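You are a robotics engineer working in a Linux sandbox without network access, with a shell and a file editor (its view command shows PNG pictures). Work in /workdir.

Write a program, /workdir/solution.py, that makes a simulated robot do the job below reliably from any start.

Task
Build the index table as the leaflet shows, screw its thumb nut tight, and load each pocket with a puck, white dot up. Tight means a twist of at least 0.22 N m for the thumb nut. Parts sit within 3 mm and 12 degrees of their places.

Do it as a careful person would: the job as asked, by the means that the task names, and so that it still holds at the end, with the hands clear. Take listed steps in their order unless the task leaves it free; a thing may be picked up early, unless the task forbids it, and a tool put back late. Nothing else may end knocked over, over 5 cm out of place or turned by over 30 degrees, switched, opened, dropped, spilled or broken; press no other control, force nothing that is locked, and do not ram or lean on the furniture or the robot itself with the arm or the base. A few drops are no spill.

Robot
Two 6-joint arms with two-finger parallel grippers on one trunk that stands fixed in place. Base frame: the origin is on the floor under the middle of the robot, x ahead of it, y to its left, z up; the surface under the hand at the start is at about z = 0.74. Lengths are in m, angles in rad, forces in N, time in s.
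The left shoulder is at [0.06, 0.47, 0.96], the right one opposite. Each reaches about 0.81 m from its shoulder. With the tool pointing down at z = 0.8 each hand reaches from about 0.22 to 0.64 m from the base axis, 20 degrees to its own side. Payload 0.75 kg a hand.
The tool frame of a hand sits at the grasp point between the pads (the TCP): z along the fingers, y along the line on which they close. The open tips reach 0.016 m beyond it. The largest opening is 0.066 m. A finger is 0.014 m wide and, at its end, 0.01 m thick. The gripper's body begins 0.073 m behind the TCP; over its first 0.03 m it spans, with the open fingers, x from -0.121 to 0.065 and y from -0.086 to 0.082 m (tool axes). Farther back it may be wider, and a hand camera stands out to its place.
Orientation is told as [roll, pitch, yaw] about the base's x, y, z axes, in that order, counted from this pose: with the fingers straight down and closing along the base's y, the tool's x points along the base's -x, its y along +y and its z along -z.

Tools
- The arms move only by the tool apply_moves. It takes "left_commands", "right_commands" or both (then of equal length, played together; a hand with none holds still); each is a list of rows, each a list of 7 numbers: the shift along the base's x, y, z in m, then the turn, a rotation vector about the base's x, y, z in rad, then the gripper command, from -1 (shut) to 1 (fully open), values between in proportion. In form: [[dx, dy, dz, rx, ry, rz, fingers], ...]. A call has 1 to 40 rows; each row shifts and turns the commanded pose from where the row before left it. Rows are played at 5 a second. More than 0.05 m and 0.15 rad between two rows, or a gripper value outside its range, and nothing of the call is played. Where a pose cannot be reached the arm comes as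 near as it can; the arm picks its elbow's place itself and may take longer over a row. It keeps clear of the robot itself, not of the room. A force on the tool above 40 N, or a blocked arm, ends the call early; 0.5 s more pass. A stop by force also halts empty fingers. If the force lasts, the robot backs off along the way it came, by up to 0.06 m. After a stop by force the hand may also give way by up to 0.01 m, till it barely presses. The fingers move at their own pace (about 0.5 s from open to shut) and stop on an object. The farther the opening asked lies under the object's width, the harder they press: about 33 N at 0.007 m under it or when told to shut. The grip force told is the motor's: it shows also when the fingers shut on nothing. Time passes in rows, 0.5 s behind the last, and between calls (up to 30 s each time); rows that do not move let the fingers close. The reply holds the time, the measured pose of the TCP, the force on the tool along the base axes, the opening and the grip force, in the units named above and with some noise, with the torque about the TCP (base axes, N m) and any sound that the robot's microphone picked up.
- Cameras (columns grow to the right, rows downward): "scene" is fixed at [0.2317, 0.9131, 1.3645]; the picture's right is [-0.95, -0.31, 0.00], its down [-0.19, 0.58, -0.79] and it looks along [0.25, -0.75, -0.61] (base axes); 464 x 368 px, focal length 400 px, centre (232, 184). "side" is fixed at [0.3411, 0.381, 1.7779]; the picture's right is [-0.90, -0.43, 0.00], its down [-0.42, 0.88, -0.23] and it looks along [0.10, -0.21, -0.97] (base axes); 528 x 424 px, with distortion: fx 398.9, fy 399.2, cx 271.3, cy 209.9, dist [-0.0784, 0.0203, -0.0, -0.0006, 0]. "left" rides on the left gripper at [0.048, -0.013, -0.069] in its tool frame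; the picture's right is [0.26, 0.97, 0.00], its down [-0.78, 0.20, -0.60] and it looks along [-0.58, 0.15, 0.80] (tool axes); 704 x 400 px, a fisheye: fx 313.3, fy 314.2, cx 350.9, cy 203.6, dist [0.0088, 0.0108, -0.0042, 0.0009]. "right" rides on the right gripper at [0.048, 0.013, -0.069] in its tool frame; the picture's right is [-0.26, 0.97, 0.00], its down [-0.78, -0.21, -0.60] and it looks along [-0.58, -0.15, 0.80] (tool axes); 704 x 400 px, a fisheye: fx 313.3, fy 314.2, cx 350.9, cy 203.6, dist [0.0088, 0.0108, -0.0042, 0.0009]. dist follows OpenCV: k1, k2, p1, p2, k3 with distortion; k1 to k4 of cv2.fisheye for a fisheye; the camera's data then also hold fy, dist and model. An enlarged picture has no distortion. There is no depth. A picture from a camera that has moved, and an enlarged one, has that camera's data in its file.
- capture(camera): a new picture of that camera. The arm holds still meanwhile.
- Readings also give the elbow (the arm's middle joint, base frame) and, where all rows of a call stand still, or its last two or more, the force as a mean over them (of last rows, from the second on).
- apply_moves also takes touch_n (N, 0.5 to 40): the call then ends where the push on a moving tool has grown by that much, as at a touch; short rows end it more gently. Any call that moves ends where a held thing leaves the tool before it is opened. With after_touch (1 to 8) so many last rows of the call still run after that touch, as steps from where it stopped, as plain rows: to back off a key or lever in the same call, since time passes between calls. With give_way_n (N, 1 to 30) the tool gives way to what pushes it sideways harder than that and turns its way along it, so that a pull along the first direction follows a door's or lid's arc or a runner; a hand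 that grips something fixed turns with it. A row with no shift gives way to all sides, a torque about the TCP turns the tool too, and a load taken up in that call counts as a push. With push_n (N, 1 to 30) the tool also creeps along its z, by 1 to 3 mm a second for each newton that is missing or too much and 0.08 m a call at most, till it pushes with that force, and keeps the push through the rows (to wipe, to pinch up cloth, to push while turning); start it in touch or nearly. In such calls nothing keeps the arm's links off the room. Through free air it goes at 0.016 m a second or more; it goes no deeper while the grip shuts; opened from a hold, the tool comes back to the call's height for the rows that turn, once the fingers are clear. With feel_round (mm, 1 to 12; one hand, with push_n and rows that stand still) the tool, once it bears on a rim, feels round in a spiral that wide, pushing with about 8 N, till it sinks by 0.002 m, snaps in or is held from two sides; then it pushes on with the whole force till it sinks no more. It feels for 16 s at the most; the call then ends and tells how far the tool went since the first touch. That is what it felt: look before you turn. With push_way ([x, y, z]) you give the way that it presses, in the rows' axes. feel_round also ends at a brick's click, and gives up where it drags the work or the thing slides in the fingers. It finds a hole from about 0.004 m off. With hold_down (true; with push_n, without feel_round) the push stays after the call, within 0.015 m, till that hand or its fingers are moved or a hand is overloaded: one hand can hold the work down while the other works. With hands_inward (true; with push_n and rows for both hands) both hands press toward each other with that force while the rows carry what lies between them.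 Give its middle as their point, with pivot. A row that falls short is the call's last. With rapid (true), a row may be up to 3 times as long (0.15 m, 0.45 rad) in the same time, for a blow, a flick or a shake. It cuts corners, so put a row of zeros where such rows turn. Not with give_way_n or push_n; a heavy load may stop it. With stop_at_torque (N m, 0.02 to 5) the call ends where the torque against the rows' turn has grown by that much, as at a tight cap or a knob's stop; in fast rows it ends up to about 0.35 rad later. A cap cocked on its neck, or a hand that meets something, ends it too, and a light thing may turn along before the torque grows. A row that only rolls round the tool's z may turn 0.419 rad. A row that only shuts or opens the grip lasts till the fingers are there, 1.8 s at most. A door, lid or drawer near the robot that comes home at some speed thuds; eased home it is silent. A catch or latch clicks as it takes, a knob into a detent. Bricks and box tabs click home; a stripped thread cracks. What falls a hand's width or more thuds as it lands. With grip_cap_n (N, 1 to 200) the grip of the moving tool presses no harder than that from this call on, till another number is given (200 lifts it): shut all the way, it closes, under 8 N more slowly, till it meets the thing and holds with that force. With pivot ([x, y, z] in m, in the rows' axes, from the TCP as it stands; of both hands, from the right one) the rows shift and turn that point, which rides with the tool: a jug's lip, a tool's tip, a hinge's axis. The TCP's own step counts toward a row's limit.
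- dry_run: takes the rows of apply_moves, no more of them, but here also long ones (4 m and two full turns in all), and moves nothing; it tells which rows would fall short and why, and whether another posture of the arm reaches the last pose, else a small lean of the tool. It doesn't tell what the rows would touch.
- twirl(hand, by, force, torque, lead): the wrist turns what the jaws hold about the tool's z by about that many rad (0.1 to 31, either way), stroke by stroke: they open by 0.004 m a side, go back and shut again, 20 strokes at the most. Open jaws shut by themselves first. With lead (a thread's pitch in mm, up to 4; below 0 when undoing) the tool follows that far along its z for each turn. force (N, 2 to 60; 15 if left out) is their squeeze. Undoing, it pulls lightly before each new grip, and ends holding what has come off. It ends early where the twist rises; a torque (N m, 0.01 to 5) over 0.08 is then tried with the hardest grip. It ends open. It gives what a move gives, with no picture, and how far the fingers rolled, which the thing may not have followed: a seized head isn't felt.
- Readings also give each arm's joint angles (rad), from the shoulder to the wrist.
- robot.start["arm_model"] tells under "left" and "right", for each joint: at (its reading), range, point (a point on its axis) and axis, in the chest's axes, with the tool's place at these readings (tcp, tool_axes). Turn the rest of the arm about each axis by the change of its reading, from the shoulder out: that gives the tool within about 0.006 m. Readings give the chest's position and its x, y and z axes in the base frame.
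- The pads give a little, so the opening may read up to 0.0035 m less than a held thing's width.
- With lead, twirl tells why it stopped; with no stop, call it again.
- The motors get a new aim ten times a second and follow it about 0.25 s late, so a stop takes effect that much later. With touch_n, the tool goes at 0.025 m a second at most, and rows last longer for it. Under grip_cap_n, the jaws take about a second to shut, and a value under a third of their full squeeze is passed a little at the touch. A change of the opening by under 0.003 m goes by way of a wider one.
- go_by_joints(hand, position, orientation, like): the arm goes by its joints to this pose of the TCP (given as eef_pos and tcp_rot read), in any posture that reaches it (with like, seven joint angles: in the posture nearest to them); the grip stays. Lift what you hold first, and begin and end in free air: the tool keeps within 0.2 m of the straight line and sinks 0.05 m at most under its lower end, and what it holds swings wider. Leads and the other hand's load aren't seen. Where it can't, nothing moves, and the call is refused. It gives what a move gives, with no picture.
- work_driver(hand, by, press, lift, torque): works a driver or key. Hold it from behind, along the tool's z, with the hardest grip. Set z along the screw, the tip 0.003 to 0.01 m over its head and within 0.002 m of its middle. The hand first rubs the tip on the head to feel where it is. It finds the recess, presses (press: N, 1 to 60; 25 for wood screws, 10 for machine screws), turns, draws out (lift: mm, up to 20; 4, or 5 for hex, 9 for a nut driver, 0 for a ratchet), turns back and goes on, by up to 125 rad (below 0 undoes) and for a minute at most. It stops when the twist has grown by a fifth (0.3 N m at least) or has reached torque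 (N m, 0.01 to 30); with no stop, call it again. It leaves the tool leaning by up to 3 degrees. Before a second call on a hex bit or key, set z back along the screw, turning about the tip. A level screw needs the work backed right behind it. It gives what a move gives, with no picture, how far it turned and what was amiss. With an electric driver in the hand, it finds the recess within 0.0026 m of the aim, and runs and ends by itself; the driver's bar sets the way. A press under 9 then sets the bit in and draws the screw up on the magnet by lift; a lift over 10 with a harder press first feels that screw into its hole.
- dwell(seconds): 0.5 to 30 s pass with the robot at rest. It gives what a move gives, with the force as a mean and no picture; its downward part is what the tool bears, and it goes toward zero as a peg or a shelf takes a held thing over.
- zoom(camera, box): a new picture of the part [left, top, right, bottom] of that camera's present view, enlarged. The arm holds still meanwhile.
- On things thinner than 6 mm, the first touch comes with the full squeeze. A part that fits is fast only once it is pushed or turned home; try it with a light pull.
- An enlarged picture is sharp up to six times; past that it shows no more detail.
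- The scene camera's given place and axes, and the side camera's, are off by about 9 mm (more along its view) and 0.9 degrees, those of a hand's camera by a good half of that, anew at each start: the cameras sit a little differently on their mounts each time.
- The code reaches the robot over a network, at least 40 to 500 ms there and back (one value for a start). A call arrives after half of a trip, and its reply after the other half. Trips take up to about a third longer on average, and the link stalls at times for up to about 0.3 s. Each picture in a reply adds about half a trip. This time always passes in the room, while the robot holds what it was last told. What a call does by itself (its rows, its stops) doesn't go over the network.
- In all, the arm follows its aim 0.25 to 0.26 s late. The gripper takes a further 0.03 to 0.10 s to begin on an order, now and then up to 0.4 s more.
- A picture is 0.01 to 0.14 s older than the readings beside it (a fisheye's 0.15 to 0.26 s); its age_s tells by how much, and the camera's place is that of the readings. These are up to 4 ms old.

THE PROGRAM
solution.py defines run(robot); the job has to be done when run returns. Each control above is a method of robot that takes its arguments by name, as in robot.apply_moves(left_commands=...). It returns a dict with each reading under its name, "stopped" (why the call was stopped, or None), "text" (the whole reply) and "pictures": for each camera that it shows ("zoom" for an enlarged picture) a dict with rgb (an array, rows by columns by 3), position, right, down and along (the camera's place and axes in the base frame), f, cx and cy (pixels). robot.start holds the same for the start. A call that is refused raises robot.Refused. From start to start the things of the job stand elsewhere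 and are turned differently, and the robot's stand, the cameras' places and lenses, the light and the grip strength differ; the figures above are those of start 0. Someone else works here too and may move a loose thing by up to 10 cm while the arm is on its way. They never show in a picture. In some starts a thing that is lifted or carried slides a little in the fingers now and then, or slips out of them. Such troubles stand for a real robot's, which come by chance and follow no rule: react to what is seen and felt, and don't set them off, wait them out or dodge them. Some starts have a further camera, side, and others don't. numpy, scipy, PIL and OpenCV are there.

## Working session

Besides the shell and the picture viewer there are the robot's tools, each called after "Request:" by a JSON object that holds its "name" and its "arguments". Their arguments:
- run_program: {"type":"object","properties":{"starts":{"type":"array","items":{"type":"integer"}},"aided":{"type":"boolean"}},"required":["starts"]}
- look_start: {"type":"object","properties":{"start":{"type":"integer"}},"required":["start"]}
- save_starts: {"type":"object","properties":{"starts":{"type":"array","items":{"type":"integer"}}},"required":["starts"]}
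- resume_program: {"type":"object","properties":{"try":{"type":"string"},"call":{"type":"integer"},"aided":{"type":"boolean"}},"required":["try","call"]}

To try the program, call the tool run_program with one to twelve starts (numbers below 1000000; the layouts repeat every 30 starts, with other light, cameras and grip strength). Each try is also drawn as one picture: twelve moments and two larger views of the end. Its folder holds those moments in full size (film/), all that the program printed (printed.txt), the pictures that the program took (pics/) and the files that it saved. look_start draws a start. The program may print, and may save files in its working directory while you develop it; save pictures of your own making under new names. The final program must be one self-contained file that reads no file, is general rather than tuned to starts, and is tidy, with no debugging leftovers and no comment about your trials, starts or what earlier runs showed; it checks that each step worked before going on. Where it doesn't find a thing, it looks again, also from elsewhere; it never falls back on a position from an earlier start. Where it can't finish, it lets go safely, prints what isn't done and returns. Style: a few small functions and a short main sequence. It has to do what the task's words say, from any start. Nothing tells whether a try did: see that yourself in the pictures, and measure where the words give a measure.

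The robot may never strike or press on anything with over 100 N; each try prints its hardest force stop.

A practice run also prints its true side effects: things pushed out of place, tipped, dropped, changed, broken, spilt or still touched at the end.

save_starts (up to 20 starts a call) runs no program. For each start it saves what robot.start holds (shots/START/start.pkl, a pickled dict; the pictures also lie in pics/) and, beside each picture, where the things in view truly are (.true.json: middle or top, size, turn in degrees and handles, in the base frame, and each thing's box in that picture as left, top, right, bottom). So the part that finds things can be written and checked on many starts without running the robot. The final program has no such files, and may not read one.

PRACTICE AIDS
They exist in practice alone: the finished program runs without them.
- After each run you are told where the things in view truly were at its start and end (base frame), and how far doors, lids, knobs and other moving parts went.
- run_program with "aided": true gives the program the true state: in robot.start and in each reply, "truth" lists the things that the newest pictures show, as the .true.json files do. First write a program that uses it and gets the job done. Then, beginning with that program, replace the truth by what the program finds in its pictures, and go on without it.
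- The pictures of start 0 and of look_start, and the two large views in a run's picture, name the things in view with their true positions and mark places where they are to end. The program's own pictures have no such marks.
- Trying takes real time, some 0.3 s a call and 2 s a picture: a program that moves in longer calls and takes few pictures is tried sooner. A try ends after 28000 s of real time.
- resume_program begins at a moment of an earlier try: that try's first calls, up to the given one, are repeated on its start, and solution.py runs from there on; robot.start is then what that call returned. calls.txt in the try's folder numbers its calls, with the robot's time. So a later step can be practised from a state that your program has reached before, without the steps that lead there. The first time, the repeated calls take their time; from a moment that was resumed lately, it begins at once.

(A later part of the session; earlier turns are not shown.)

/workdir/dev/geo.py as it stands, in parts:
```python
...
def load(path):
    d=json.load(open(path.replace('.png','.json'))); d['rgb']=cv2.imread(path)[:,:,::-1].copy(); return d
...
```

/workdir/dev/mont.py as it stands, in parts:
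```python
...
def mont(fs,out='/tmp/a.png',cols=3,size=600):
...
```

```bash
cd /workdir; cat dev/geo.py; cat dev/mont.py; cat solution.py
```

```text
"""offline multi-view geometry measuring"""
import sys; sys.path.insert(0,'/workdir/dev')
from ex import *
import cv2, json
from scipy.optimize import least_squares
from scipy.ndimage import map_coordinates, gaussian_filter
def load(path):
    d=json.load(open(path.replace('.png','.json'))); d['rgb']=cv2.imread(path)[:,:,::-1].copy(); return d
def camT(p): 
    R=np.array([p['right'],p['down'],p['along']]).T; U,_,V=np.linalg.svd(R); return T(U@V,p['position'])
def X(v): return T(rv(v[3:6]),v[:3])
def inv(M): return np.linalg.inv(M)
def ap(M,P): return np.asarray(P)@M[:3,:3].T+M[:3,3]
def proj(p,V):
    V=np.atleast_2d(V); fy=p.get('fy',p['f'])
    if p.get('model')=='fisheye':
        r=np.hypot(V[:,0],V[:,1])+1e-12; t=np.arctan2(r,V[:,2]); k=p['dist']; td=t*(1+k[0]*t**2+k[1]*t**4+k[2]*t**6+k[3]*t**8); xy=V[:,:2]*(td/r)[:,None]
    else:
        xy=V[:,:2]/V[:,2:]
        if 'dist' in p:
            k=p['dist']; r2=(xy**2).sum(1,keepdims=True); xy=xy*(1+k[0]*r2+k[1]*r2**2)
    return xy*[p['f'],fy]+[p['cx'],p['cy']]
def ray(p,uv):
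    uv=np.atleast_2d(uv).astype(float); xy=(uv-[p['cx'],p['cy']])/[p['f'],p.get('fy',p['f'])]
    if p.get('model')=='fisheye':
        td=np.hypot(*xy.T)+1e-12; t=td.copy(); k=p['dist']
        for _ in range(10): t=td/(1+k[0]*t**2+k[1]*t**4+k[2]*t**6+k[3]*t**8)
        return np.c_[xy/td[:,None]*np.sin(t)[:,None],np.cos(t)]
    v=np.c_[xy,np.ones(len(xy))]; return v/np.linalg.norm(v,axis=1,keepdims=True)
def onplane(p,uv,z,C=None):
    C=camT(p) if C is None else C
    d=ray(p,uv)@C[:3,:3].T; return C[:3,3]+d*((z-C[2,3])/d[:,2])[:,None]
def ortho(p,Tco,z,x0,x1,y0,y1,res=1e-4,grid=.005):
    """top view of the object's plane z; x to the right, y up"""
    xs=np.arange(x0,x1,res); ys=np.arange(y1,y0,-res); gx,gy=np.meshgrid(xs,ys)
    uv=proj(p,ap(Tco,np.c_[gx.ravel(),gy.ravel(),np.full(gx.size,z)])).reshape(*gx.shape,2).astype(np.float32)
    im=cv2.remap(p['rgb'],uv[...,0],uv[...,1],cv2.INTER_CUBIC)
    if grid:
        o=im.copy()
        for x in np.arange(np.ceil(x0/grid)*grid,x1,grid): u=int(round((x-x0)/res)); cv2.line(o,(u,0),(u,9999),(255,0,255),1); cv2.putText(im,'%d'%round(x*1e3),(u+1,10),0,.35,(0,0,0)); cv2.putText(o,'%d'%round(x*1e3),(u+1,10),0,.35,(0,0,0))
        for y in np.arange(np.ceil(y0/grid)*grid,y1,grid): v=int(round((y1-y)/res)); cv2.line(o,(0,v),(9999,v),(255,0,255),1); cv2.putText(im,'%d'%round(y*1e3),(1,v-2),0,.35,(0,0,0)); cv2.putText(o,'%d'%round(y*1e3),(1,v-2),0,.35,(0,0,0))
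        im=cv2.addWeighted(im,.7,o,.3,0)
    return im
def circ(r,z,c=(0,0),n=60,a0=0,a1=2*np.pi):
    a=np.linspace(a0,a1,n,endpoint=False); P=np.c_[c[0]+r*np.cos(a),c[1]+r*np.sin(a),np.full(n,z)]
    return np.c_[P,-np.sin(a),np.cos(a),np.zeros(n)]
def seg(a,b,n=20):
    a,b=np.array(a,float),np.array(b,float); t=(np.arange(n)+1)/(n+1); d=b-a
    return np.c_[a+t[:,None]*d,np.tile(d/np.linalg.norm(d),(n,1))]
def poly(P,z,n=20): return np.vstack([seg([*P[i],z],[*P[(i+1)%len(P)],z],n) for i in range(len(P))])
def search(p,Tco,E,w):
    if 'sm' not in p: p['sm']=cv2.GaussianBlur(p['rgb'].astype(np.float32),(0,0),1.0)
    uv=proj(p,ap(Tco,E[:,:3])); t=proj(p,ap(Tco,E[:,:3]+1e-5*E[:,3:6]))-uv; t/=np.linalg.norm(t,axis=1,keepdims=True); n=np.c_[t[:,1],-t[:,0]]
    s=np.arange(-w-1,w+1.01,.5); S=(uv[:,None]+s[None,:,None]*n[:,None]).astype(np.float32)
    I=cv2.remap(p['sm'],S[...,0],S[...,1],cv2.INTER_LINEAR,borderMode=cv2.BORDER_REPLICATE)
    G=np.linalg.norm(I[:,2:]-I[:,:-2],axis=2); k=G.argmax(1); ok=(k>0)&(k<G.shape[1]-1); k=np.clip(k,1,G.shape[1]-2); i=np.arange(len(k))
    a,b,c=G[i,k-1],G[i,k],G[i,k+1]; off=s[1:-1][k]+.25*(a-c)/(a-2*b+c-1e-9)
    H,W=p['rgb'].shape[:2]; ok&=(b>4)&(uv.min(1)>w)&(uv[:,0]<W-w)&(uv[:,1]<H-w)
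    return uv+off[:,None]*n,n,ok
def multifit(pics,Ts,model,par,free,ws=(12,8,5,3,2,2),fixpose=False):
    """model(par,eye)->edges"""
    Ts=[t.copy() for t in Ts]; par=dict(par)
    for w in ws:
        eyes=[inv(t)[:3,3] for t in Ts]
        M=[search(p,t,model(par,e),w) for p,t,e in zip(pics,Ts,eyes)]
        def res(x):
            q=dict(par); q.update({k:par[k]+x[i] for i,k in enumerate(free)}); out=[]
            for j,(p,t,(g,n,ok),e) in enumerate(zip(pics,Ts,M,eyes)):
                dx=x[len(free)+6*j:len(free)+6*j+6]
                out.append((((proj(p,ap(t@X(dx),model(q,e)[:,:3]))-g)*n).sum(1))[ok]); out.append(dx*(1e6 if fixpose else 3))
            return np.concatenate(out)
        r=least_squares(res,np.zeros(len(free)+6*len(pics)),loss='cauchy',f_scale=max(w/6,.4),x_scale=1e-3,max_nfev=15)
        for i,k in enumerate(free): par[k]+=r.x[i]
        Ts=[t@X(r.x[len(free)+6*j:len(free)+6*j+6]) for j,t in enumerate(Ts)]
    print('med res',np.median(abs(r.fun)),{k:round(v*1e3,2) for k,v in par.items()})
    return Ts,par
def draw(p,Tco,E,col=(255,255,0)):
    im=p['rgb'].copy()
    for u in proj(p,ap(Tco,E[:,:3])): cv2.circle(im,tuple((u*16).astype(int)),16,col,-1,cv2.LINE_AA,4)
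    return im
from mont import mont
def hexagon(c,r,z): return circ(r,z,c,12)
BASE=np.vstack([poly([(-.03,-.065),(.06,-.065),(.06,-.047),(-.03,-.047)],.012,14)]+[circ(.00215,.0147,(x,y),16) for x in(-.063,.093) for y in(-.058,.073)]+[circ(.0185,.0362,n=30)])
def pts(p,Tco,E):
    uv=proj(p,ap(Tco,E[:,:3])); t=proj(p,ap(Tco,E[:,:3]+1e-5*E[:,3:6]))-uv; t/=np.linalg.norm(t,axis=1,keepdims=True); return uv,np.c_[t[:,1],-t[:,0]]
def coarse(p,Tco,E,w=60,k=3):
    im=cv2.resize(p['rgb'],None,fx=1/k,fy=1/k,interpolation=cv2.INTER_AREA).astype(np.float32)
    g=cv2.Sobel(im,-1,1,0)/8+1j*cv2.Sobel(im,-1,0,1)/8; Z=(g*g).sum(2); Z=Z/(abs(Z)+100); Z=gaussian_filter(Z,.8); m=w//k; Z=np.pad(Z,2*m)
    uv,n=pts(p,Tco,E); S=np.zeros((2*m+1,2*m+1))
    for (u,v),(a,b) in zip(np.round(uv/k-.33).astype(int)+m,n):
        if 0<=u<Z.shape[1]-2*m and 0<=v<Z.shape[0]-2*m: S+=(Z[v:v+2*m+1,u:u+2*m+1]*(a-1j*b)**2).real
    j,i=np.unravel_index(S.argmax(),S.shape); c=np.median(uv,0); a,b=ray(p,[c,c+[(i-m)*k,(j-m)*k]])
    return T(rv(np.cross(a,b)),0)@Tco,S.max()/len(E)
def fine(p,Tco,E,ws=(10,7,5,3,2,2),sig=(.02,)*3+(.1,)*3):
    x=np.zeros(6)
    for w in ws:
        g,n,ok=search(p,Tco@X(x),E,w)
        f=lambda x:((proj(p,ap(Tco@X(x),E[ok,:3]))-g[ok])*n[ok]).sum(1)
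        for _ in range(3):
            r=f(x); J=np.array([(f(x+d)-r)/1e-6 for d in np.eye(6)*1e-6]).T; s=max(w/5,.5); W=1/(1+(r/s)**2)**2/s**2; L=np.diag(1/np.square(sig))
            H=J.T@(J*W[:,None])+L; x=x-np.linalg.solve(H,J.T@(W*r)+L@x)
    return Tco@X(x),np.mean(abs(r)<1)*ok.mean(),H
def nominal(side):
    s=1 if side=='left' else -1
    pt=[[.06,.47*s,0],[.06,.47*s,0],[0,0,0],[.11955,.47*s,.3],[.11955,.47*s,.5],[.11955,.47*s,.6],[.11955,.47*s,.7]]
    return Kin(dict(at=[0]*7,point=pt,axis=[[0,0,-s],[0,1,0],[0,0,1],[0,1,0],[0,0,-s],[0,1,0],[0,0,-s]],range=[[-3.05433, 3.05433], [-1.81514, 1.22173], [0.0, 0.0], [0.03491, 3.10669], [-3.05433, 3.05433], [-1.8326, 2.19911], [-3.05433, 3.05433]],tcp=[.11955,.47*s,.7997],tool_axes=np.eye(3)))
def grav(K,q):
    M,J,P,W=K.fk(q,True); c=[((P[1]+P[2])/2,.8,1),((P[2]+P[4])/2,.8,2),(ap(M,[-.01,0,-.11]),.9,5)]
    return np.array([sum(np.cross(x-P[j],[0,0,-9.8*m])@W[j] for x,m,l in c if l>=j) for j in range(6)])
def mount(side):
    s=1 if side=='left' else -1
    R=np.array([[.2562*s,-.7765,-.5755],[.9666,.206*s,.1525*s],[-.001,-.5955,.8034]]); U,_,V=np.linalg.svd(R); return T(U@V,[.0477,-.0122*s,-.0698])
import sys,glob
from PIL import Image, ImageDraw
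def mont(fs,out='/tmp/a.png',cols=3,size=600):
    ims=[Image.open(f).convert('RGB') if isinstance(f,str) else Image.fromarray(f) for f in fs]
    rows=(len(ims)+cols-1)//cols
    W=Image.new('RGB',(cols*size,rows*size))
    for k,i in enumerate(ims):
        s=size/max(i.size); i=i.resize((int(i.size[0]*s),int(i.size[1]*s)),Image.LANCZOS)
        ImageDraw.Draw(i).text((3,3),fs[k].split('/')[-1] if isinstance(fs[k],str) else str(k),fill=(255,255,0))
        W.paste(i,(size*(k%cols),size*(k//cols)))
    W.save(out)
if __name__=='__main__': mont(sys.argv[4:],sys.argv[1],int(sys.argv[2]),int(sys.argv[3]))
import sys; sys.path.insert(0,'/workdir/dev')
from geo import *
def run(robot):
    a=Arm(robot,'left'); K=nominal('left'); out=[]
    def gbj(a,p,Rr):
        r=robot.go_by_joints(hand=a.side,position=list(map(float,p)),orientation=list(map(float,Rot.from_matrix(Rr@R0.T).as_euler('xyz')))); a.take(r); a.cp=np.array(p,float); a.cR=Rr
    for p,R in (([.55,.25,.88],ori(-.4,0)),([.35,.3,.86],ori(-.5,.4))):
        gbj(a,p,R); qc,_=K.ik(T(R,p),a.q[[0,1,3,4,5,6]]); rec=[]
        for s in [1]*8+[-1]*14+[1]*12+[0]*3+[.25]*6:
            qc=qc+s*np.array([.0015,.004,.004,.004,.004,.004]); M=K.fk(qc); r=a.go(M[:3,3],M[:3,:3])
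            q,_=K.ik(T(a.R,a.p),qc); rec.append(np.r_[qc,q,a.q[[0,1,3,4,5,6]],K.fk(q,True)[1].T@np.r_[a.f,r['left_wrist_torque']]])
        out.append(rec)
    np.save('rec.npy',out)
```

View /workdir/start0/pics/000_scene.png

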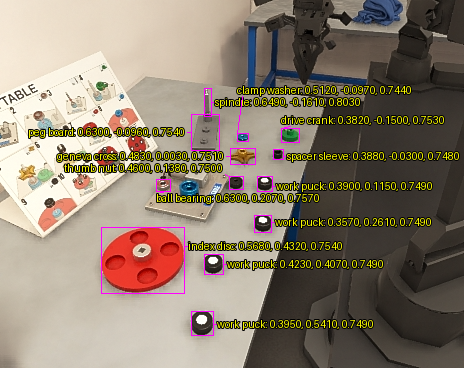

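```bash
cd /workdir; ls runs/005_start0 runs/005_start0/pics | head -80; ls shots/0 shots/0/pics; python3 -c "
import json
d=json.load(open('shots/0/pics/000_scene.true.json'))
print(json.dumps(d)[:3000])
"; python3 -c "
import pickle
d=pickle.load(open('dev/layouts.pkl','rb')); print(type(d)); print(d[0] if not isinstance(d,dict) else list(d.items())[0])" | cut -c1-2500
```

```text
runs/005_start0:
calls.txt
film
film.png
log.pkl
pics
printed.txt
solution.py

runs/005_start0/pics:
000_left.json
000_left.png
000_right.json
000_right.png
000_scene.json
000_scene.png
000_side.json
000_side.png
004_zoom.json
004_zoom.png
006_zoom.json
006_zoom.png
010_zoom.json
010_zoom.png
011_zoom.json
011_zoom.png
016_zoom.json
016_zoom.png
017_zoom.json
017_zoom.png
022_zoom.json
022_zoom.png
027_zoom.json
027_zoom.png
032_zoom.json
032_zoom.png
037_zoom.json
037_zoom.png
042_zoom.json
042_zoom.png
047_zoom.json
047_zoom.png
051_zoom.json
051_zoom.png
056_zoom.json
056_zoom.png
061_zoom.json
061_zoom.png
069_zoom.json
069_zoom.png
074_zoom.json
074_zoom.png
079_zoom.json
079_zoom.png
084_zoom.json
084_zoom.png
088_zoom.json
088_zoom.png
093_zoom.json
093_zoom.png
098_zoom.json
098_zoom.png
103_zoom.json
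103_zoom.png
108_zoom.json
108_zoom.png
112_zoom.json
112_zoom.png
117_zoom.json
117_zoom.png
122_zoom.json
122_zoom.png
127_zoom.json
127_zoom.png
131_zoom.json
131_zoom.png
136_zoom.json
136_zoom.png
140_zoom.json
140_zoom.png
shots/0:
pics
start.pkl

shots/0/pics:
000_left.json
000_left.png
000_left.true.json
000_right.json
000_right.png
000_right.true.json
000_scene.json
000_scene.png
000_scene.true.json
000_side.json
000_side.png
000_side.true.json
{"time_s": 0.0, "things": [{"name": "ball bearing", "centre": [0.63, 0.207, 0.757], "size": [0.035, 0.035, 0.011], "yaw": 118.0, "tilt": 0, "foot_top_z": [0.752, 0.763], "box": [156, 179, 170, 191]}, {"name": "spindle", "centre": [0.649, -0.161, 0.803], "size": [0.021, 0.02, 0.111], "yaw": -74.0, "tilt": 0, "foot_top_z": [0.748, 0.859], "box": [204, 88, 211, 116]}, {"name": "geneva cross", "centre": [0.483, 0.003, 0.751], "size": [0.07, 0.07, 0.022], "yaw": -153.0, "tilt": 0, "foot_top_z": [0.74, 0.762], "box": [230, 148, 255, 164]}, {"name": "drive crank", "centre": [0.382, -0.15, 0.753], "size": [0.068, 0.051, 0.027], "yaw": -48.0, "tilt": 0, "foot_top_z": [0.74, 0.767], "box": [281, 128, 299, 142]}, {"name": "spacer sleeve", "centre": [0.388, -0.03, 0.748], "size": [0.028, 0.028, 0.016], "yaw": -159.0, "tilt": 0, "foot_top_z": [0.74, 0.756], "box": [273, 149, 283, 159]}, {"name": "index disc", "centre": [0.568, 0.432, 0.754], "size": [0.167, 0.167, 0.028], "yaw": -8.0, "tilt": 0, "foot_top_z": [0.74, 0.768], "box": [101, 227, 184, 293]}, {"name": "clamp washer", "centre": [0.512, -0.097, 0.744], "size": [0.034, 0.034, 0.008], "yaw": -175.0, "tilt": 0, "foot_top_z": [0.74, 0.748], "box": [237, 133, 248, 141]}, {"name": "work puck", "centre": [0.395, 0.541, 0.749], "size": [0.038, 0.037, 0.019], "yaw": -167.0, "tilt": 0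, "foot_top_z": [0.74, 0.759], "box": [191, 311, 213, 335]}, {"name": "work puck", "centre": [0.423, 0.407, 0.749], "size": [0.038, 0.037, 0.019], "yaw": -80.0, "tilt": 0, "foot_top_z": [0.74, 0.759], "box": [204, 254, 223, 274]}, {"name": "work puck", "centre": [0.357, 0.261, 0.749], "size": [0.038, 0.037, 0.019], "yaw": 29.0, "tilt": 0, "foot_top_z": [0.74, 0.759], "box": [254, 215, 271, 232]}, {"name": "work puck", "centre": [0.39, 0.115, 0.749], "size": [0.038, 0.037, 0.019], "yaw": -15.0, "tilt": 0, "foot_top_z": [0.74, 0.759], "box": [257, 176, 272, 191]}, {"name": "thumb nut", "centre": [0.46, 0.138, 0.75], "size": [0.036, 0.036, 0.02], "yaw": -76.0, "tilt": 0, "foot_top_z": [0.74, 0.76], "box": [229, 176, 243, 189]}, {"name": "peg board", "centre": [0.63, -0.096, 0.754], "size": [0.2, 0.07, 0.028], "yaw": -74.0, "tilt": 0, "foot_top_z": [0.74, 0.768], "box": [191, 114, 219, 150]}]}
<class 'dict'>
(0, {'base': array([0.55691791, 0.21341561]), 'things': [{'name': 'ball bearing', 'centre': [0.63, 0.207, 0.757], 'size': [0.035, 0.035, 0.011], 'yaw': 118.0, 'tilt': 0, 'foot_top_z': [0.752, 0.763], 'box': [312, 220, 333, 240]}, {'name': 'spindle', 'centre': [0.649, -0.161, 0.803], 'size': [0.021, 0.02, 0.111], 'yaw': -74.0, 'tilt': 0, 'foot_top_z': [0.748, 0.859]}, {'name': 'geneva cross', 'centre': [0.483, 0.003, 0.751], 'size': [0.07, 0.07, 0.022], 'yaw': -153.0, 'tilt': 0, 'foot_top_z': [0.74, 0.762], 'box': [192, 99, 239, 137]}, {'name': 'drive crank', 'centre': [0.382, -0.15, 0.753], 'size': [0.068, 0.051, 0.027], 'yaw': -48.0, 'tilt': 0, 'foot_top_z': [0.74, 0.767], 'box': [110, 20, 154, 67]}, {'name': 'spacer sleeve', 'centre': [0.388, -0.03, 0.748], 'size': [0.028, 0.028, 0.016], 'yaw': -159.0, 'tilt': 0, 'foot_top_z': [0.74, 0.756], 'box': [184, 49, 211, 75]},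 {'name': 'index disc', 'centre': [0.568, 0.432, 0.754], 'size': [0.167, 0.167, 0.028], 'yaw': -8.0, 'tilt': 0, 'foot_top_z': [0.74, 0.768], 'box': [406, 187, 466, 261]}, {'name': 'clamp washer', 'centre': [0.512, -0.097, 0.744], 'size': [0.034, 0.034, 0.008], 'yaw': -175.0, 'tilt': 0, 'foot_top_z': [0.74, 0.748], 'box': [148, 117, 169, 140]}, {'name': 'work puck', 'centre': [0.395, 0.541, 0.749], 'size': [0.038, 0.037, 0.019], 'yaw': -167.0, 'tilt': 0, 'foot_top_z': [0.74, 0.759], 'box': [535, 155, 560, 181]}, {'name': 'work puck', 'centre': [0.423, 0.407, 0.749], 'size': [0.038, 0.037, 0.019], 'yaw': -80.0, 'tilt': 0, 'foot_top_z': [0.74, 0.759], 'box': [466, 145, 493, 172]}, {'name': 'work puck', 'centre': [0.357, 0.261, 0.749], 'size': [0.038, 0.037, 0.019], 'yaw': 29.0, 'tilt': 0, 'foot_top_z': [0.74, 0.759], 'box': [394, 73, 425, 106]}, {'name': 'work puck', 'centre': [0.39, 0.115, 0.749], 'size': [0.038, 0.037, 0.019], 'yaw': -15.0, 'tilt': 0, 'foot_top_z': [0.74, 0.759], 'box': [281, 66, 313, 99]}, {'name': 'thumb nut', 'centre': [0.46, 0.138, 0.75], 'size': [0.036, 0.036, 0.02], 'yaw': -76.0, 'tilt': 0, 'foot_top_z': [0.74, 0.76], 'box': [289, 119, 316, 146]}, {'name': 'peg board', 'centre': [0.63, -0.096, 0.754], 'size': [0.2, 0.07, 0.028], 'yaw': -74.0, 'tilt': 0, 'foot_top_z': [0.74, 0.768]}]})
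```

```bash
cd /workdir; python3 - <<'E'
import sys; sys.path.insert(0,'dev')
from geo import *
L=pickle.load(open('runs/005_start0/log.pkl','rb'))
P=[e for e in L if e['kind']=='pic']
print([(i,e['tag']) for i,e in enumerate(P)])
mont([e['pic']['rgb'] for e in P],'/tmp/a.png',cols=7,size=250)
E
python3 - <<'E'
import pickle
d=pickle.load(open('/workdir/dev/layouts.pkl','rb'))
import numpy as np
for k,v in d.items():
    print(k,np.round(v['base'],3),' '.join('%s(%.2f,%.2f)'%(t['name'].split()[-1][:3],*t['centre'][:2]) for t in v['things']))
E
```

```text
[(0, 'base'), (1, 'base2'), (2, 'base'), (3, 'base2'), (4, 'base'), (5, 'base2'), (6, 'index disc'), (7, 'index disc'), (8, 'index disc'), (9, 'work puck'), (10, 'work puck'), (11, 'work puck'), (12, 'thumb nut'), (13, 'thumb nut'), (14, 'thumb nut'), (15, 'spacer sleeve'), (16, 'spacer sleeve'), (17, 'spacer sleeve'), (18, 'drive crank'), (19, 'drive crank'), (20, 'drive crank'), (21, 'geneva cross'), (22, 'geneva cross'), (23, 'geneva cross'), (24, 'clamp washer'), (25, 'clamp washer'), (26, 'clamp washer'), (27, 'peg board'), (28, 'peg board'), (29, 'peg board'), (30, 'spindle'), (31, 'spindle'), (32, 'spindle'), (33, ''), (34, ''), (35, '')]
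0 [0.557 0.213] bea(0.63,0.21) spi(0.65,-0.16) cro(0.48,0.00) cra(0.38,-0.15) sle(0.39,-0.03) dis(0.57,0.43) was(0.51,-0.10) puc(0.40,0.54) puc(0.42,0.41) puc(0.36,0.26) puc(0.39,0.12) nut(0.46,0.14) boa(0.63,-0.10)
1 [0.507 0.065] bea(0.62,-0.19) spi(0.56,-0.27) cro(0.41,-0.07) cra(0.44,-0.33) sle(0.31,0.09) dis(0.51,0.25) was(0.30,-0.07) puc(0.34,0.30) puc(0.32,0.46) puc(0.37,0.23) puc(0.44,-0.19) nut(0.39,0.10) boa(0.56,-0.20)
2 [0.455 0.012] bea(0.55,0.11) spi(0.49,-0.31) cro(0.37,-0.25) cra(0.29,-0.12) sle(0.36,-0.02) dis(0.45,0.27) was(0.58,-0.20) puc(0.28,0.31) puc(0.57,0.02) puc(0.32,0.11) puc(0.27,0.17) nut(0.28,0.04) boa(0.50,-0.24)
3 [0.506 0.166] bea(0.63,-0.08) spi(0.63,-0.19) cro(0.37,-0.08) cra(0.44,-0.25) sle(0.62,0.18) dis(0.55,0.49) was(0.32,0.09) puc(0.41,0.09) puc(0.36,0.24) puc(0.65,0.27) puc(0.30,0.38) nut(0.28,-0.13) boa(0.59,-0.13)
4 [0.454 0.217] bea(0.43,0.31) spi(0.52,-0.06) cro(0.33,0.20) cra(0.30,-0.13) sle(0.40,0.00) dis(0.53,0.51) was(0.49,-0.21) puc(0.36,0.42) puc(0.33,0.31) puc(0.27,0.40) puc(0.34,0.10) nut(0.30,-0.02) boa(0.54,0.01) lea(0.78,0.20)
5 [0.507 0.065] bea(0.53,-0.08) spi(0.47,-0.27) cro(0.63,0.01) cra(0.37,0.10) sle(0.33,-0.24) dis(0.56,0.23) was(0.33,-0.24) puc(0.40,0.42) puc(0.42,0.31) puc(0.35,0.20) puc(0.32,-0.04) nut(0.31,-0.11) boa(0.51,-0.22)
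6 [0.455 0.316] bea(0.60,0.29) spi(0.49,-0.00) cro(0.38,0.16) cra(0.39,-0.01) sle(0.26,0.18) dis(0.44,0.62) was(0.28,0.01) puc(0.34,0.49) puc(0.47,0.42) puc(0.34,0.32) puc(0.28,0.38) nut(0.30,0.24) boa(0.50,0.07)
7 [0.456 0.115] bea(0.55,0.10) spi(0.54,-0.21) cro(0.37,-0.28) cra(0.66,-0.18) sle(0.34,0.13) dis(0.52,0.29) was(0.43,-0.01) puc(0.33,0.35) puc(0.32,0.06) puc(0.32,0.46) puc(0.31,-0.04) nut(0.43,-0.10) boa(0.53,-0.15)
8 [0.505 0.162] bea(0.63,0.24) spi(0.63,-0.18) cro(0.39,0.04) cra(0.57,-0.29) sle(0.44,-0.27) dis(0.53,0.39) was(0.69,-0.21) puc(0.39,0.32) puc(0.35,0.21) puc(0.36,0.15) puc(0.31,0.31) nut(0.48,0.03) boa(0.61,-0.12)
9 [0.504 0.317] bea(0.49,0.15) spi(0.61,0.02) cro(0.41,0.12) cra(0.55,-0.17) sle(0.41,0.27) dis(0.58,0.63) was(0.28,0.04) puc(0.34,0.46) puc(0.40,0.40) puc(0.67,0.28) puc(0.38,0.53) nut(0.40,-0.05) boa(0.57,0.07)
10 [0.454 0.164] bea(0.52,0.04) spi(0.46,-0.20) cro(0.32,0.09) cra(0.32,-0.08) sle(0.33,0.26) dis(0.47,0.49) was(0.58,-0.04) puc(0.27,0.31) puc(0.46,0.28) puc(0.44,0.36) puc(0.57,0.29) nut(0.27,0.18) boa(0.46,-0.14)
11 [0.455 0.217] bea(0.49,0.11) spi(0.49,-0.07) cro(0.40,0.03) cra(0.60,0.09) sle(0.24,-0.10) dis(0.50,0.55) was(0.56,-0.08) puc(0.49,0.37) puc(0.61,0.26) puc(0.32,0.17) puc(0.31,0.26) nut(0.37,-0.07) boa(0.50,-0.00)
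12 [0.457 0.212] bea(0.60,0.08) spi(0.50,-0.11) cro(0.38,0.02) cra(0.38,-0.09) sle(0.29,-0.08) dis(0.38,0.54) was(0.36,-0.19) puc(0.27,0.20) puc(0.32,0.41) puc(0.35,0.14) puc(0.46,0.39) nut(0.60,-0.04) boa(0.51,-0.04)
13 [0.456 0.165] bea(0.28,0.06) spi(0.55,-0.15) cro(0.41,0.00) cra(0.37,-0.16) sle(0.29,-0.14) dis(0.43,0.43) was(0.39,0.14) puc(0.35,0.24) puc(0.26,0.23) puc(0.28,0.50) puc(0.30,-0.01) nut(0.57,0.09) boa(0.55,-0.08)
14 [0.504 0.217] bea(0.41,0.18) spi(0.63,-0.06) cro(0.47,-0.04) cra(0.66,-0.15) sle(0.50,0.09) dis(0.55,0.48) was(0.58,-0.08) puc(0.36,0.47) puc(0.35,0.41) puc(0.63,0.22) puc(0.33,0.19) nut(0.33,0.13) boa(0.64,0.01)
15 [0.51  0.112] bea(0.29,0.12) spi(0.63,-0.20) cro(0.41,-0.05) cra(0.42,-0.26) sle(0.32,-0.15) dis(0.55,0.43) was(0.29,-0.14) puc(0.44,0.22) puc(0.37,0.43) puc(0.29,0.45) puc(0.62,0.15) nut(0.31,0.28) boa(0.63,-0.14)
16 [0.508 0.066] bea(0.62,-0.07) spi(0.53,-0.28) cro(0.43,-0.10) cra(0.64,-0.26) sle(0.30,-0.11) dis(0.55,0.33) was(0.34,0.01) puc(0.39,0.07) puc(0.49,0.19) puc(0.26,0.08) puc(0.46,-0.23) nut(0.36,-0.24) boa(0.53,-0.22)
17 [0.455 0.016] bea(0.36,-0.04) spi(0.52,-0.33) cro(0.40,-0.27) cra(0.60,-0.21) sle(0.37,0.09) dis(0.51,0.22) was(0.60,-0.08) puc(0.27,0.09) puc(0.30,-0.22) puc(0.34,0.20) puc(0.27,-0.00) nut(0.34,-0.12) boa(0.52,-0.26)
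18 [0.456 0.117] bea(0.54,-0.30) spi(0.59,-0.22) cro(0.30,0.02) cra(0.45,-0.20) sle(0.27,-0.16) dis(0.49,0.33) was(0.28,-0.21) puc(0.33,0.26) puc(0.41,0.54) puc(0.30,0.33) puc(0.32,0.13) nut(0.38,-0.06) boa(0.58,-0.15)
19 [0.504 0.116] bea(0.49,0.02) spi(0.47,-0.20) cro(0.31,-0.08) cra(0.37,-0.20) sle(0.33,0.07) dis(0.52,0.30) was(0.62,-0.16) puc(0.41,0.15) puc(0.35,0.35) puc(0.32,0.43) puc(0.39,0.03) nut(0.55,-0.31) boa(0.50,-0.14)
```

View /tmp/a.png

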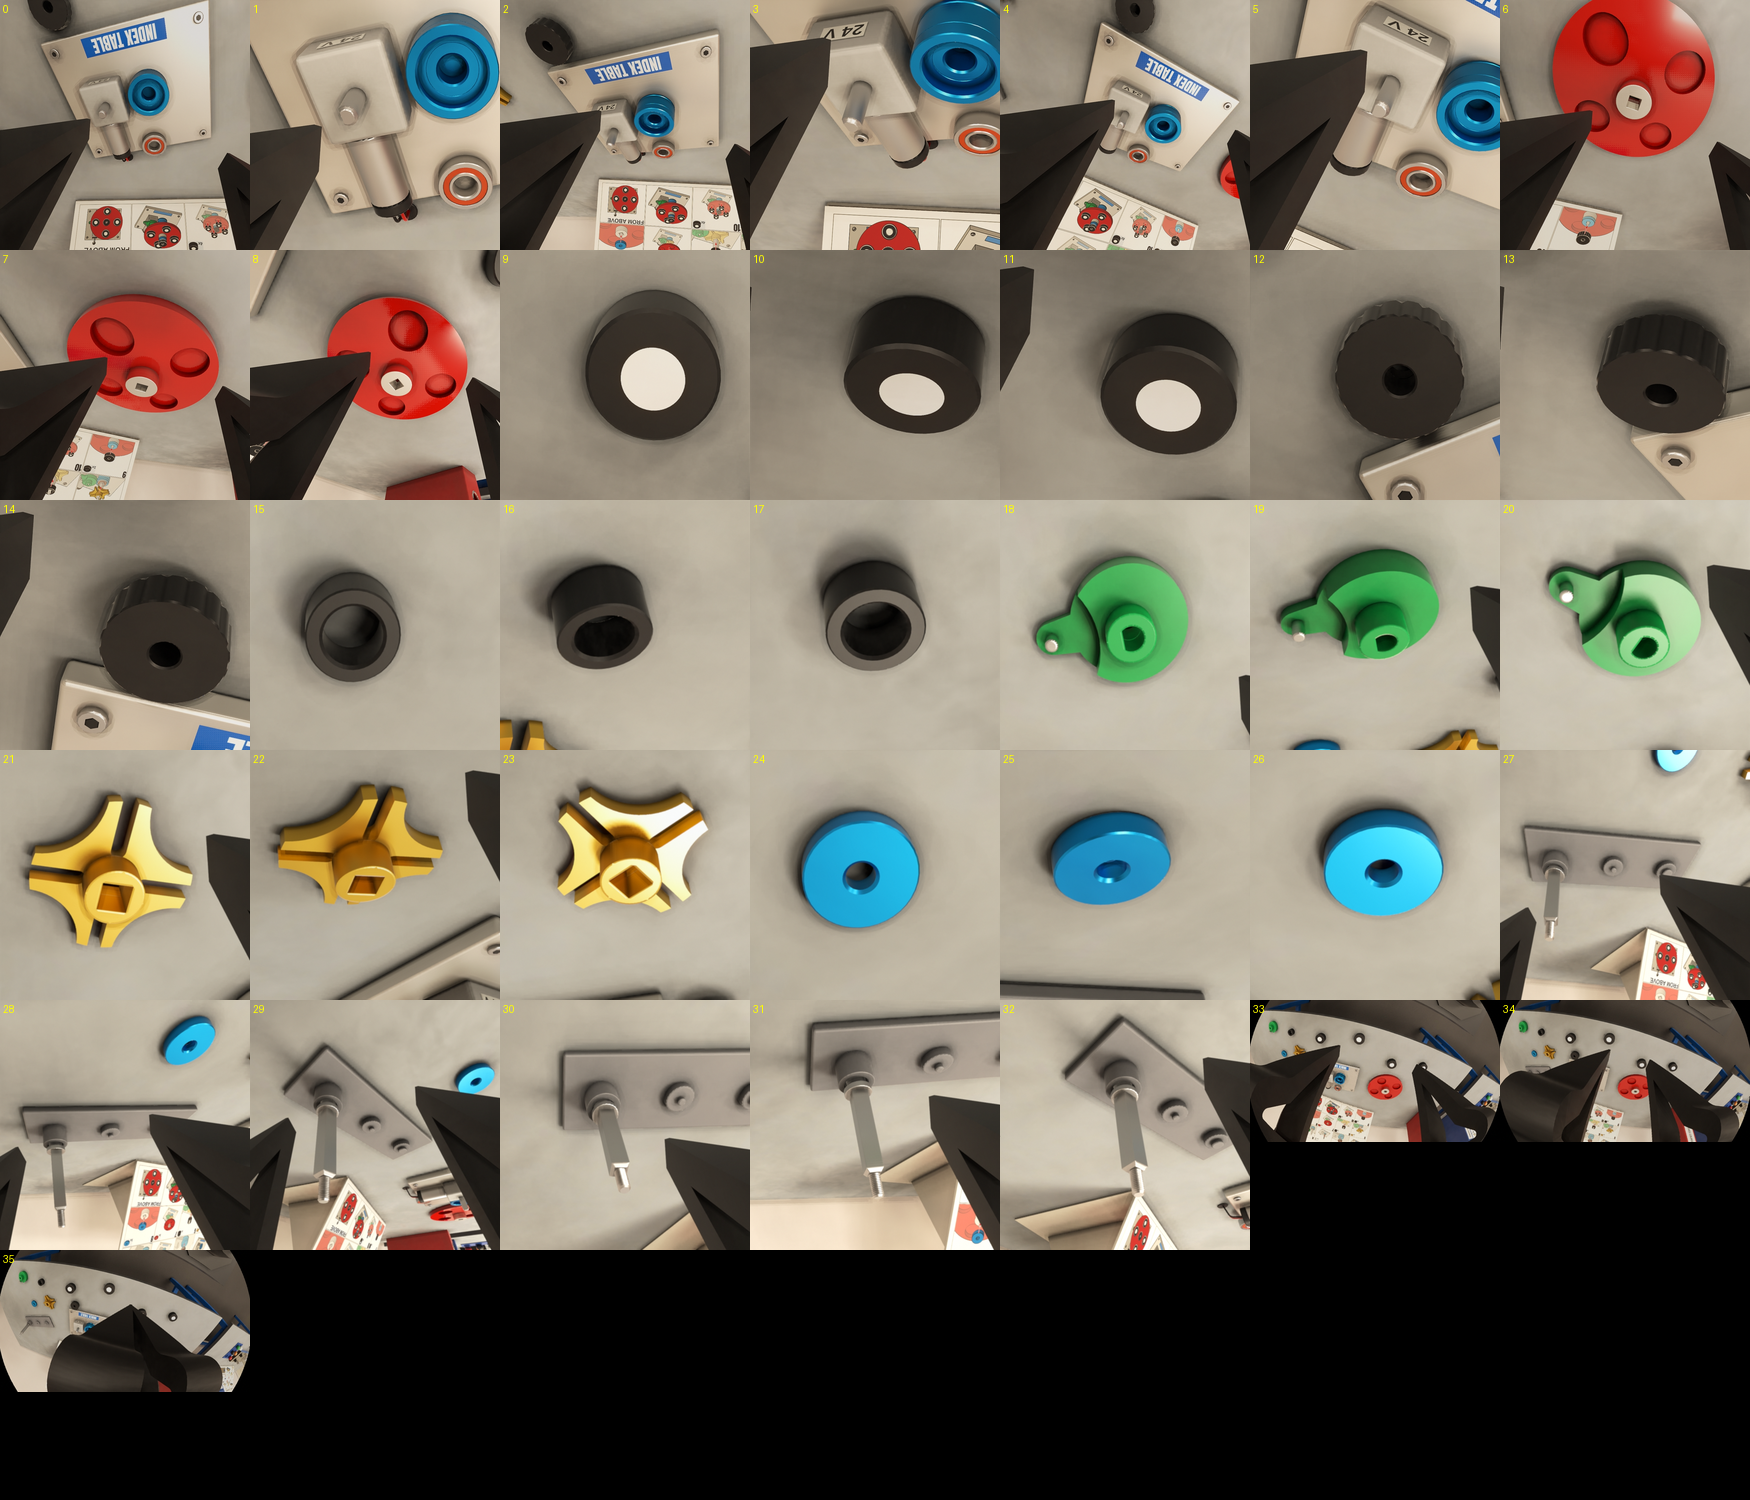

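```bash
cd /workdir; python3 - <<'E'
import pickle, numpy as np, json, glob
d=pickle.load(open('dev/layouts.pkl','rb'))
for k in range(20):
    s=pickle.load(open(f'shots/{k}/start.pkl','rb'))
    th=d[k]['things']
    print(k,s['chest position'],s['left_eef_pos'],s['right_eef_pos'],min(t['foot_top_z'][0] for t in th),[ (t['name'],t['centre'],t['size'],t['yaw']) for t in th if t['name'] not in ('ball bearing','spindle','geneva cross','drive crank','spacer sleeve','index disc','clamp washer','work puck','thumb nut','peg board')])
print(s.keys())
print({k:(v if k!='rgb' else v.shape) for k,v in s['pictures']['left'].items()})
L=pickle.load(open('runs/006_start0/log.pkl','rb'))
print([(i,e['side'],e['tag'],round(e['gap'],3)) for i,e in enumerate([e for e in L if e['kind']=='pic'])])
E
```

```text
0 [-0.0001, 0.0, 0.9601] [0.3063, 0.1778, 1.0924] [0.3416, -0.0851, 0.9738] 0.74 []
1 [-0.0001, 0.0, 0.9601] [0.3398, 0.0973, 1.0203] [0.3883, -0.279, 1.0161] 0.74 []
2 [0.0, -0.0001, 0.9601] [0.2672, 0.1126, 1.0732] [0.331, -0.1229, 1.0498] 0.74 []
3 [-0.0, 0.0001, 0.96] [0.3596, 0.2141, 1.0557] [0.3426, -0.0835, 1.0358] 0.74 []
4 [0.0, -0.0, 0.9601] [0.4538, 0.3387, 1.0189] [0.3509, -0.0181, 1.0012] 0.74 [('leaflet', [0.777, 0.196, 0.873], [0.42, 0.193, 0.265], -97.0)]
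5 [-0.0001, 0.0001, 0.9599] [0.3902, 0.1473, 0.9745] [0.3835, -0.1614, 0.9741] 0.739 []
6 [-0.0001, -0.0, 0.9599] [0.3987, 0.4193, 1.0442] [0.3508, -0.0141, 0.972] 0.74 []
7 [0.0001, -0.0001, 0.9599] [0.3514, 0.2838, 1.0424] [0.3411, -0.0871, 1.0242] 0.738 []
8 [-0.0, -0.0001, 0.96] [0.3286, 0.1313, 0.9963] [0.315, -0.1598, 1.0591] 0.74 []
9 [-0.0001, -0.0001, 0.9599] [0.3615, 0.3308, 1.0339] [0.3484, -0.0488, 1.0239] 0.739 []
10 [0.0002, -0.0, 0.9601] [0.3441, 0.238, 1.0765] [0.2779, -0.0775, 1.0464] 0.74 []
11 [0.0001, 0.0, 0.9602] [0.3477, 0.2322, 1.0334] [0.34, -0.0905, 0.9741] 0.74 []
12 [-0.0001, 0.0001, 0.9599] [0.2685, 0.1102, 1.0759] [0.3414, -0.0853, 1.0043] 0.74 []
13 [0.0001, -0.0001, 0.9597] [0.3432, 0.3869, 1.0164] [0.3502, -0.0191, 0.9726] 0.74 []
14 [-0.0, -0.0, 0.96] [0.3062, 0.1788, 1.0605] [0.3356, -0.108, 0.974] 0.738 []
15 [0.0001, -0.0001, 0.9599] [0.3716, 0.1906, 1.0055] [0.3902, -0.1443, 0.9738] 0.74 []
16 [-0.0001, 0.0001, 0.9601] [0.3251, 0.1393, 1.0467] [0.358, -0.2149, 1.0232] 0.74 []
17 [-0.0001, -0.0001, 0.96] [0.3219, 0.1468, 1.0531] [0.3051, -0.1785, 1.0625] 0.74 []
18 [-0.0001, -0.0001, 0.9599] [0.283, 0.0614, 1.0442] [0.3428, -0.238, 1.0303] 0.74 []
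19 [0.0001, -0.0, 0.96] [0.3492, 0.2303, 1.0332] [0.2773, -0.0815, 1.0628] 0.74 []
dict_keys(['stopped', 'text', 'time_s', 'left_eef_pos', 'left_tcp_rot', 'left_contact_force', 'left_wrist_torque', 'left_finger_gap', 'left_grip_force', 'left_joint angles', 'left_elbow', 'right_eef_pos', 'right_tcp_rot', 'right_contact_force', 'right_wrist_torque', 'right_finger_gap', 'right_grip_force', 'right_joint angles', 'right_elbow', 'chest position', 'chest axes', 'pictures', 'arm_model'])
{'position': array([0.303 , 0.2167, 1.1033]), 'right': array([-0.2525,  0.9675,  0.0171]), 'down': array([0.7847, 0.1943, 0.5886]), 'along': array([ 0.5661,  0.1621, -0.8083]), 'f': 313.3, 'cx': 350.9, 'cy': 203.6, 'fy': 314.2, 'dist': array([ 0.0088,  0.0108, -0.0042,  0.0009]), 'model': 'fisheye', 'age_s': 0.184, 'rgb': (400, 704, 3)}
[(0, 'left', 'base', 0.066), (1, 'left', 'base', 0.066), (2, 'left', 'base', 0.066), (3, 'left', 'base', 0.066), (4, 'left', 'base', 0.066), (5, 'left', 'base', 0.066), (6, 'left', 'base', 0.066), (7, 'left', 'base', 0.066), (8, 'left', 'base', 0.066), (9, 'left', 'base', 0.066), (10, 'left', 'base', 0.066), (11, 'left', 'base', 0.066), (12, 'left', 'base', 0.066), (13, 'left', 'base', 0.066), (14, 'left', 'base', 0.066), (15, 'left', 'base', 0.066), (16, 'left', 'base', 0.066), (17, 'left', 'base', 0.066), (18, 'left', 'base', 0.066), (19, 'left', 'base', 0.066), (20, 'left', 'base', 0.066), (21, 'left', 'base', 0.066), (22, 'left', 'base', 0.066), (23, 'left', 'base', 0.066), (24, 'left', 'base', 0.066), (25, 'left', 'base', 0.066), (26, 'left', 'base', 0.066), (27, 'left', 'base', 0.066), (28, 'left', 'base', 0.066), (29, 'left', 'base', 0.066), (30, 'left', 'base', 0.066), (31, 'left', 'base', 0.066), (32, 'left', 'base', 0.066), (33, 'left', 'base', 0.066),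 (34, 'left', 'base', 0.066), (35, 'left', 'base', 0.066), (36, 'left', 'base', 0.066), (37, 'left', 'base', 0.066), (38, 'left', 'base', 0.066), (39, 'left', 'base', 0.066), (40, 'right', 'base', 0.066), (41, 'right', 'base', 0.066), (42, 'right', 'base', 0.066), (43, 'right', 'base', 0.066), (44, 'right', 'base', 0.066), (45, 'right', 'base', 0.066), (46, 'right', 'base', 0.066), (47, 'right', 'base', 0.066), (48, 'right', 'base', 0.066), (49, 'right', 'base', 0.066), (50, 'right', 'base', 0.066), (51, 'right', 'base', 0.066), (52, 'right', 'base', 0.066), (53, 'right', 'base', 0.066), (54, 'left', 'fing', 0.066), (55, 'left', 'fing', 0.05), (56, 'left', 'fing', 0.033), (57, 'left', 'fing', 0.017), (58, 'left', 'fing', 0.0), (59, 'right', 'fing', 0.066), (60, 'right', 'fing', 0.05), (61, 'right', 'fing', 0.033), (62, 'right', 'fing', 0.016), (63, 'right', 'fing', 0.0)]
```

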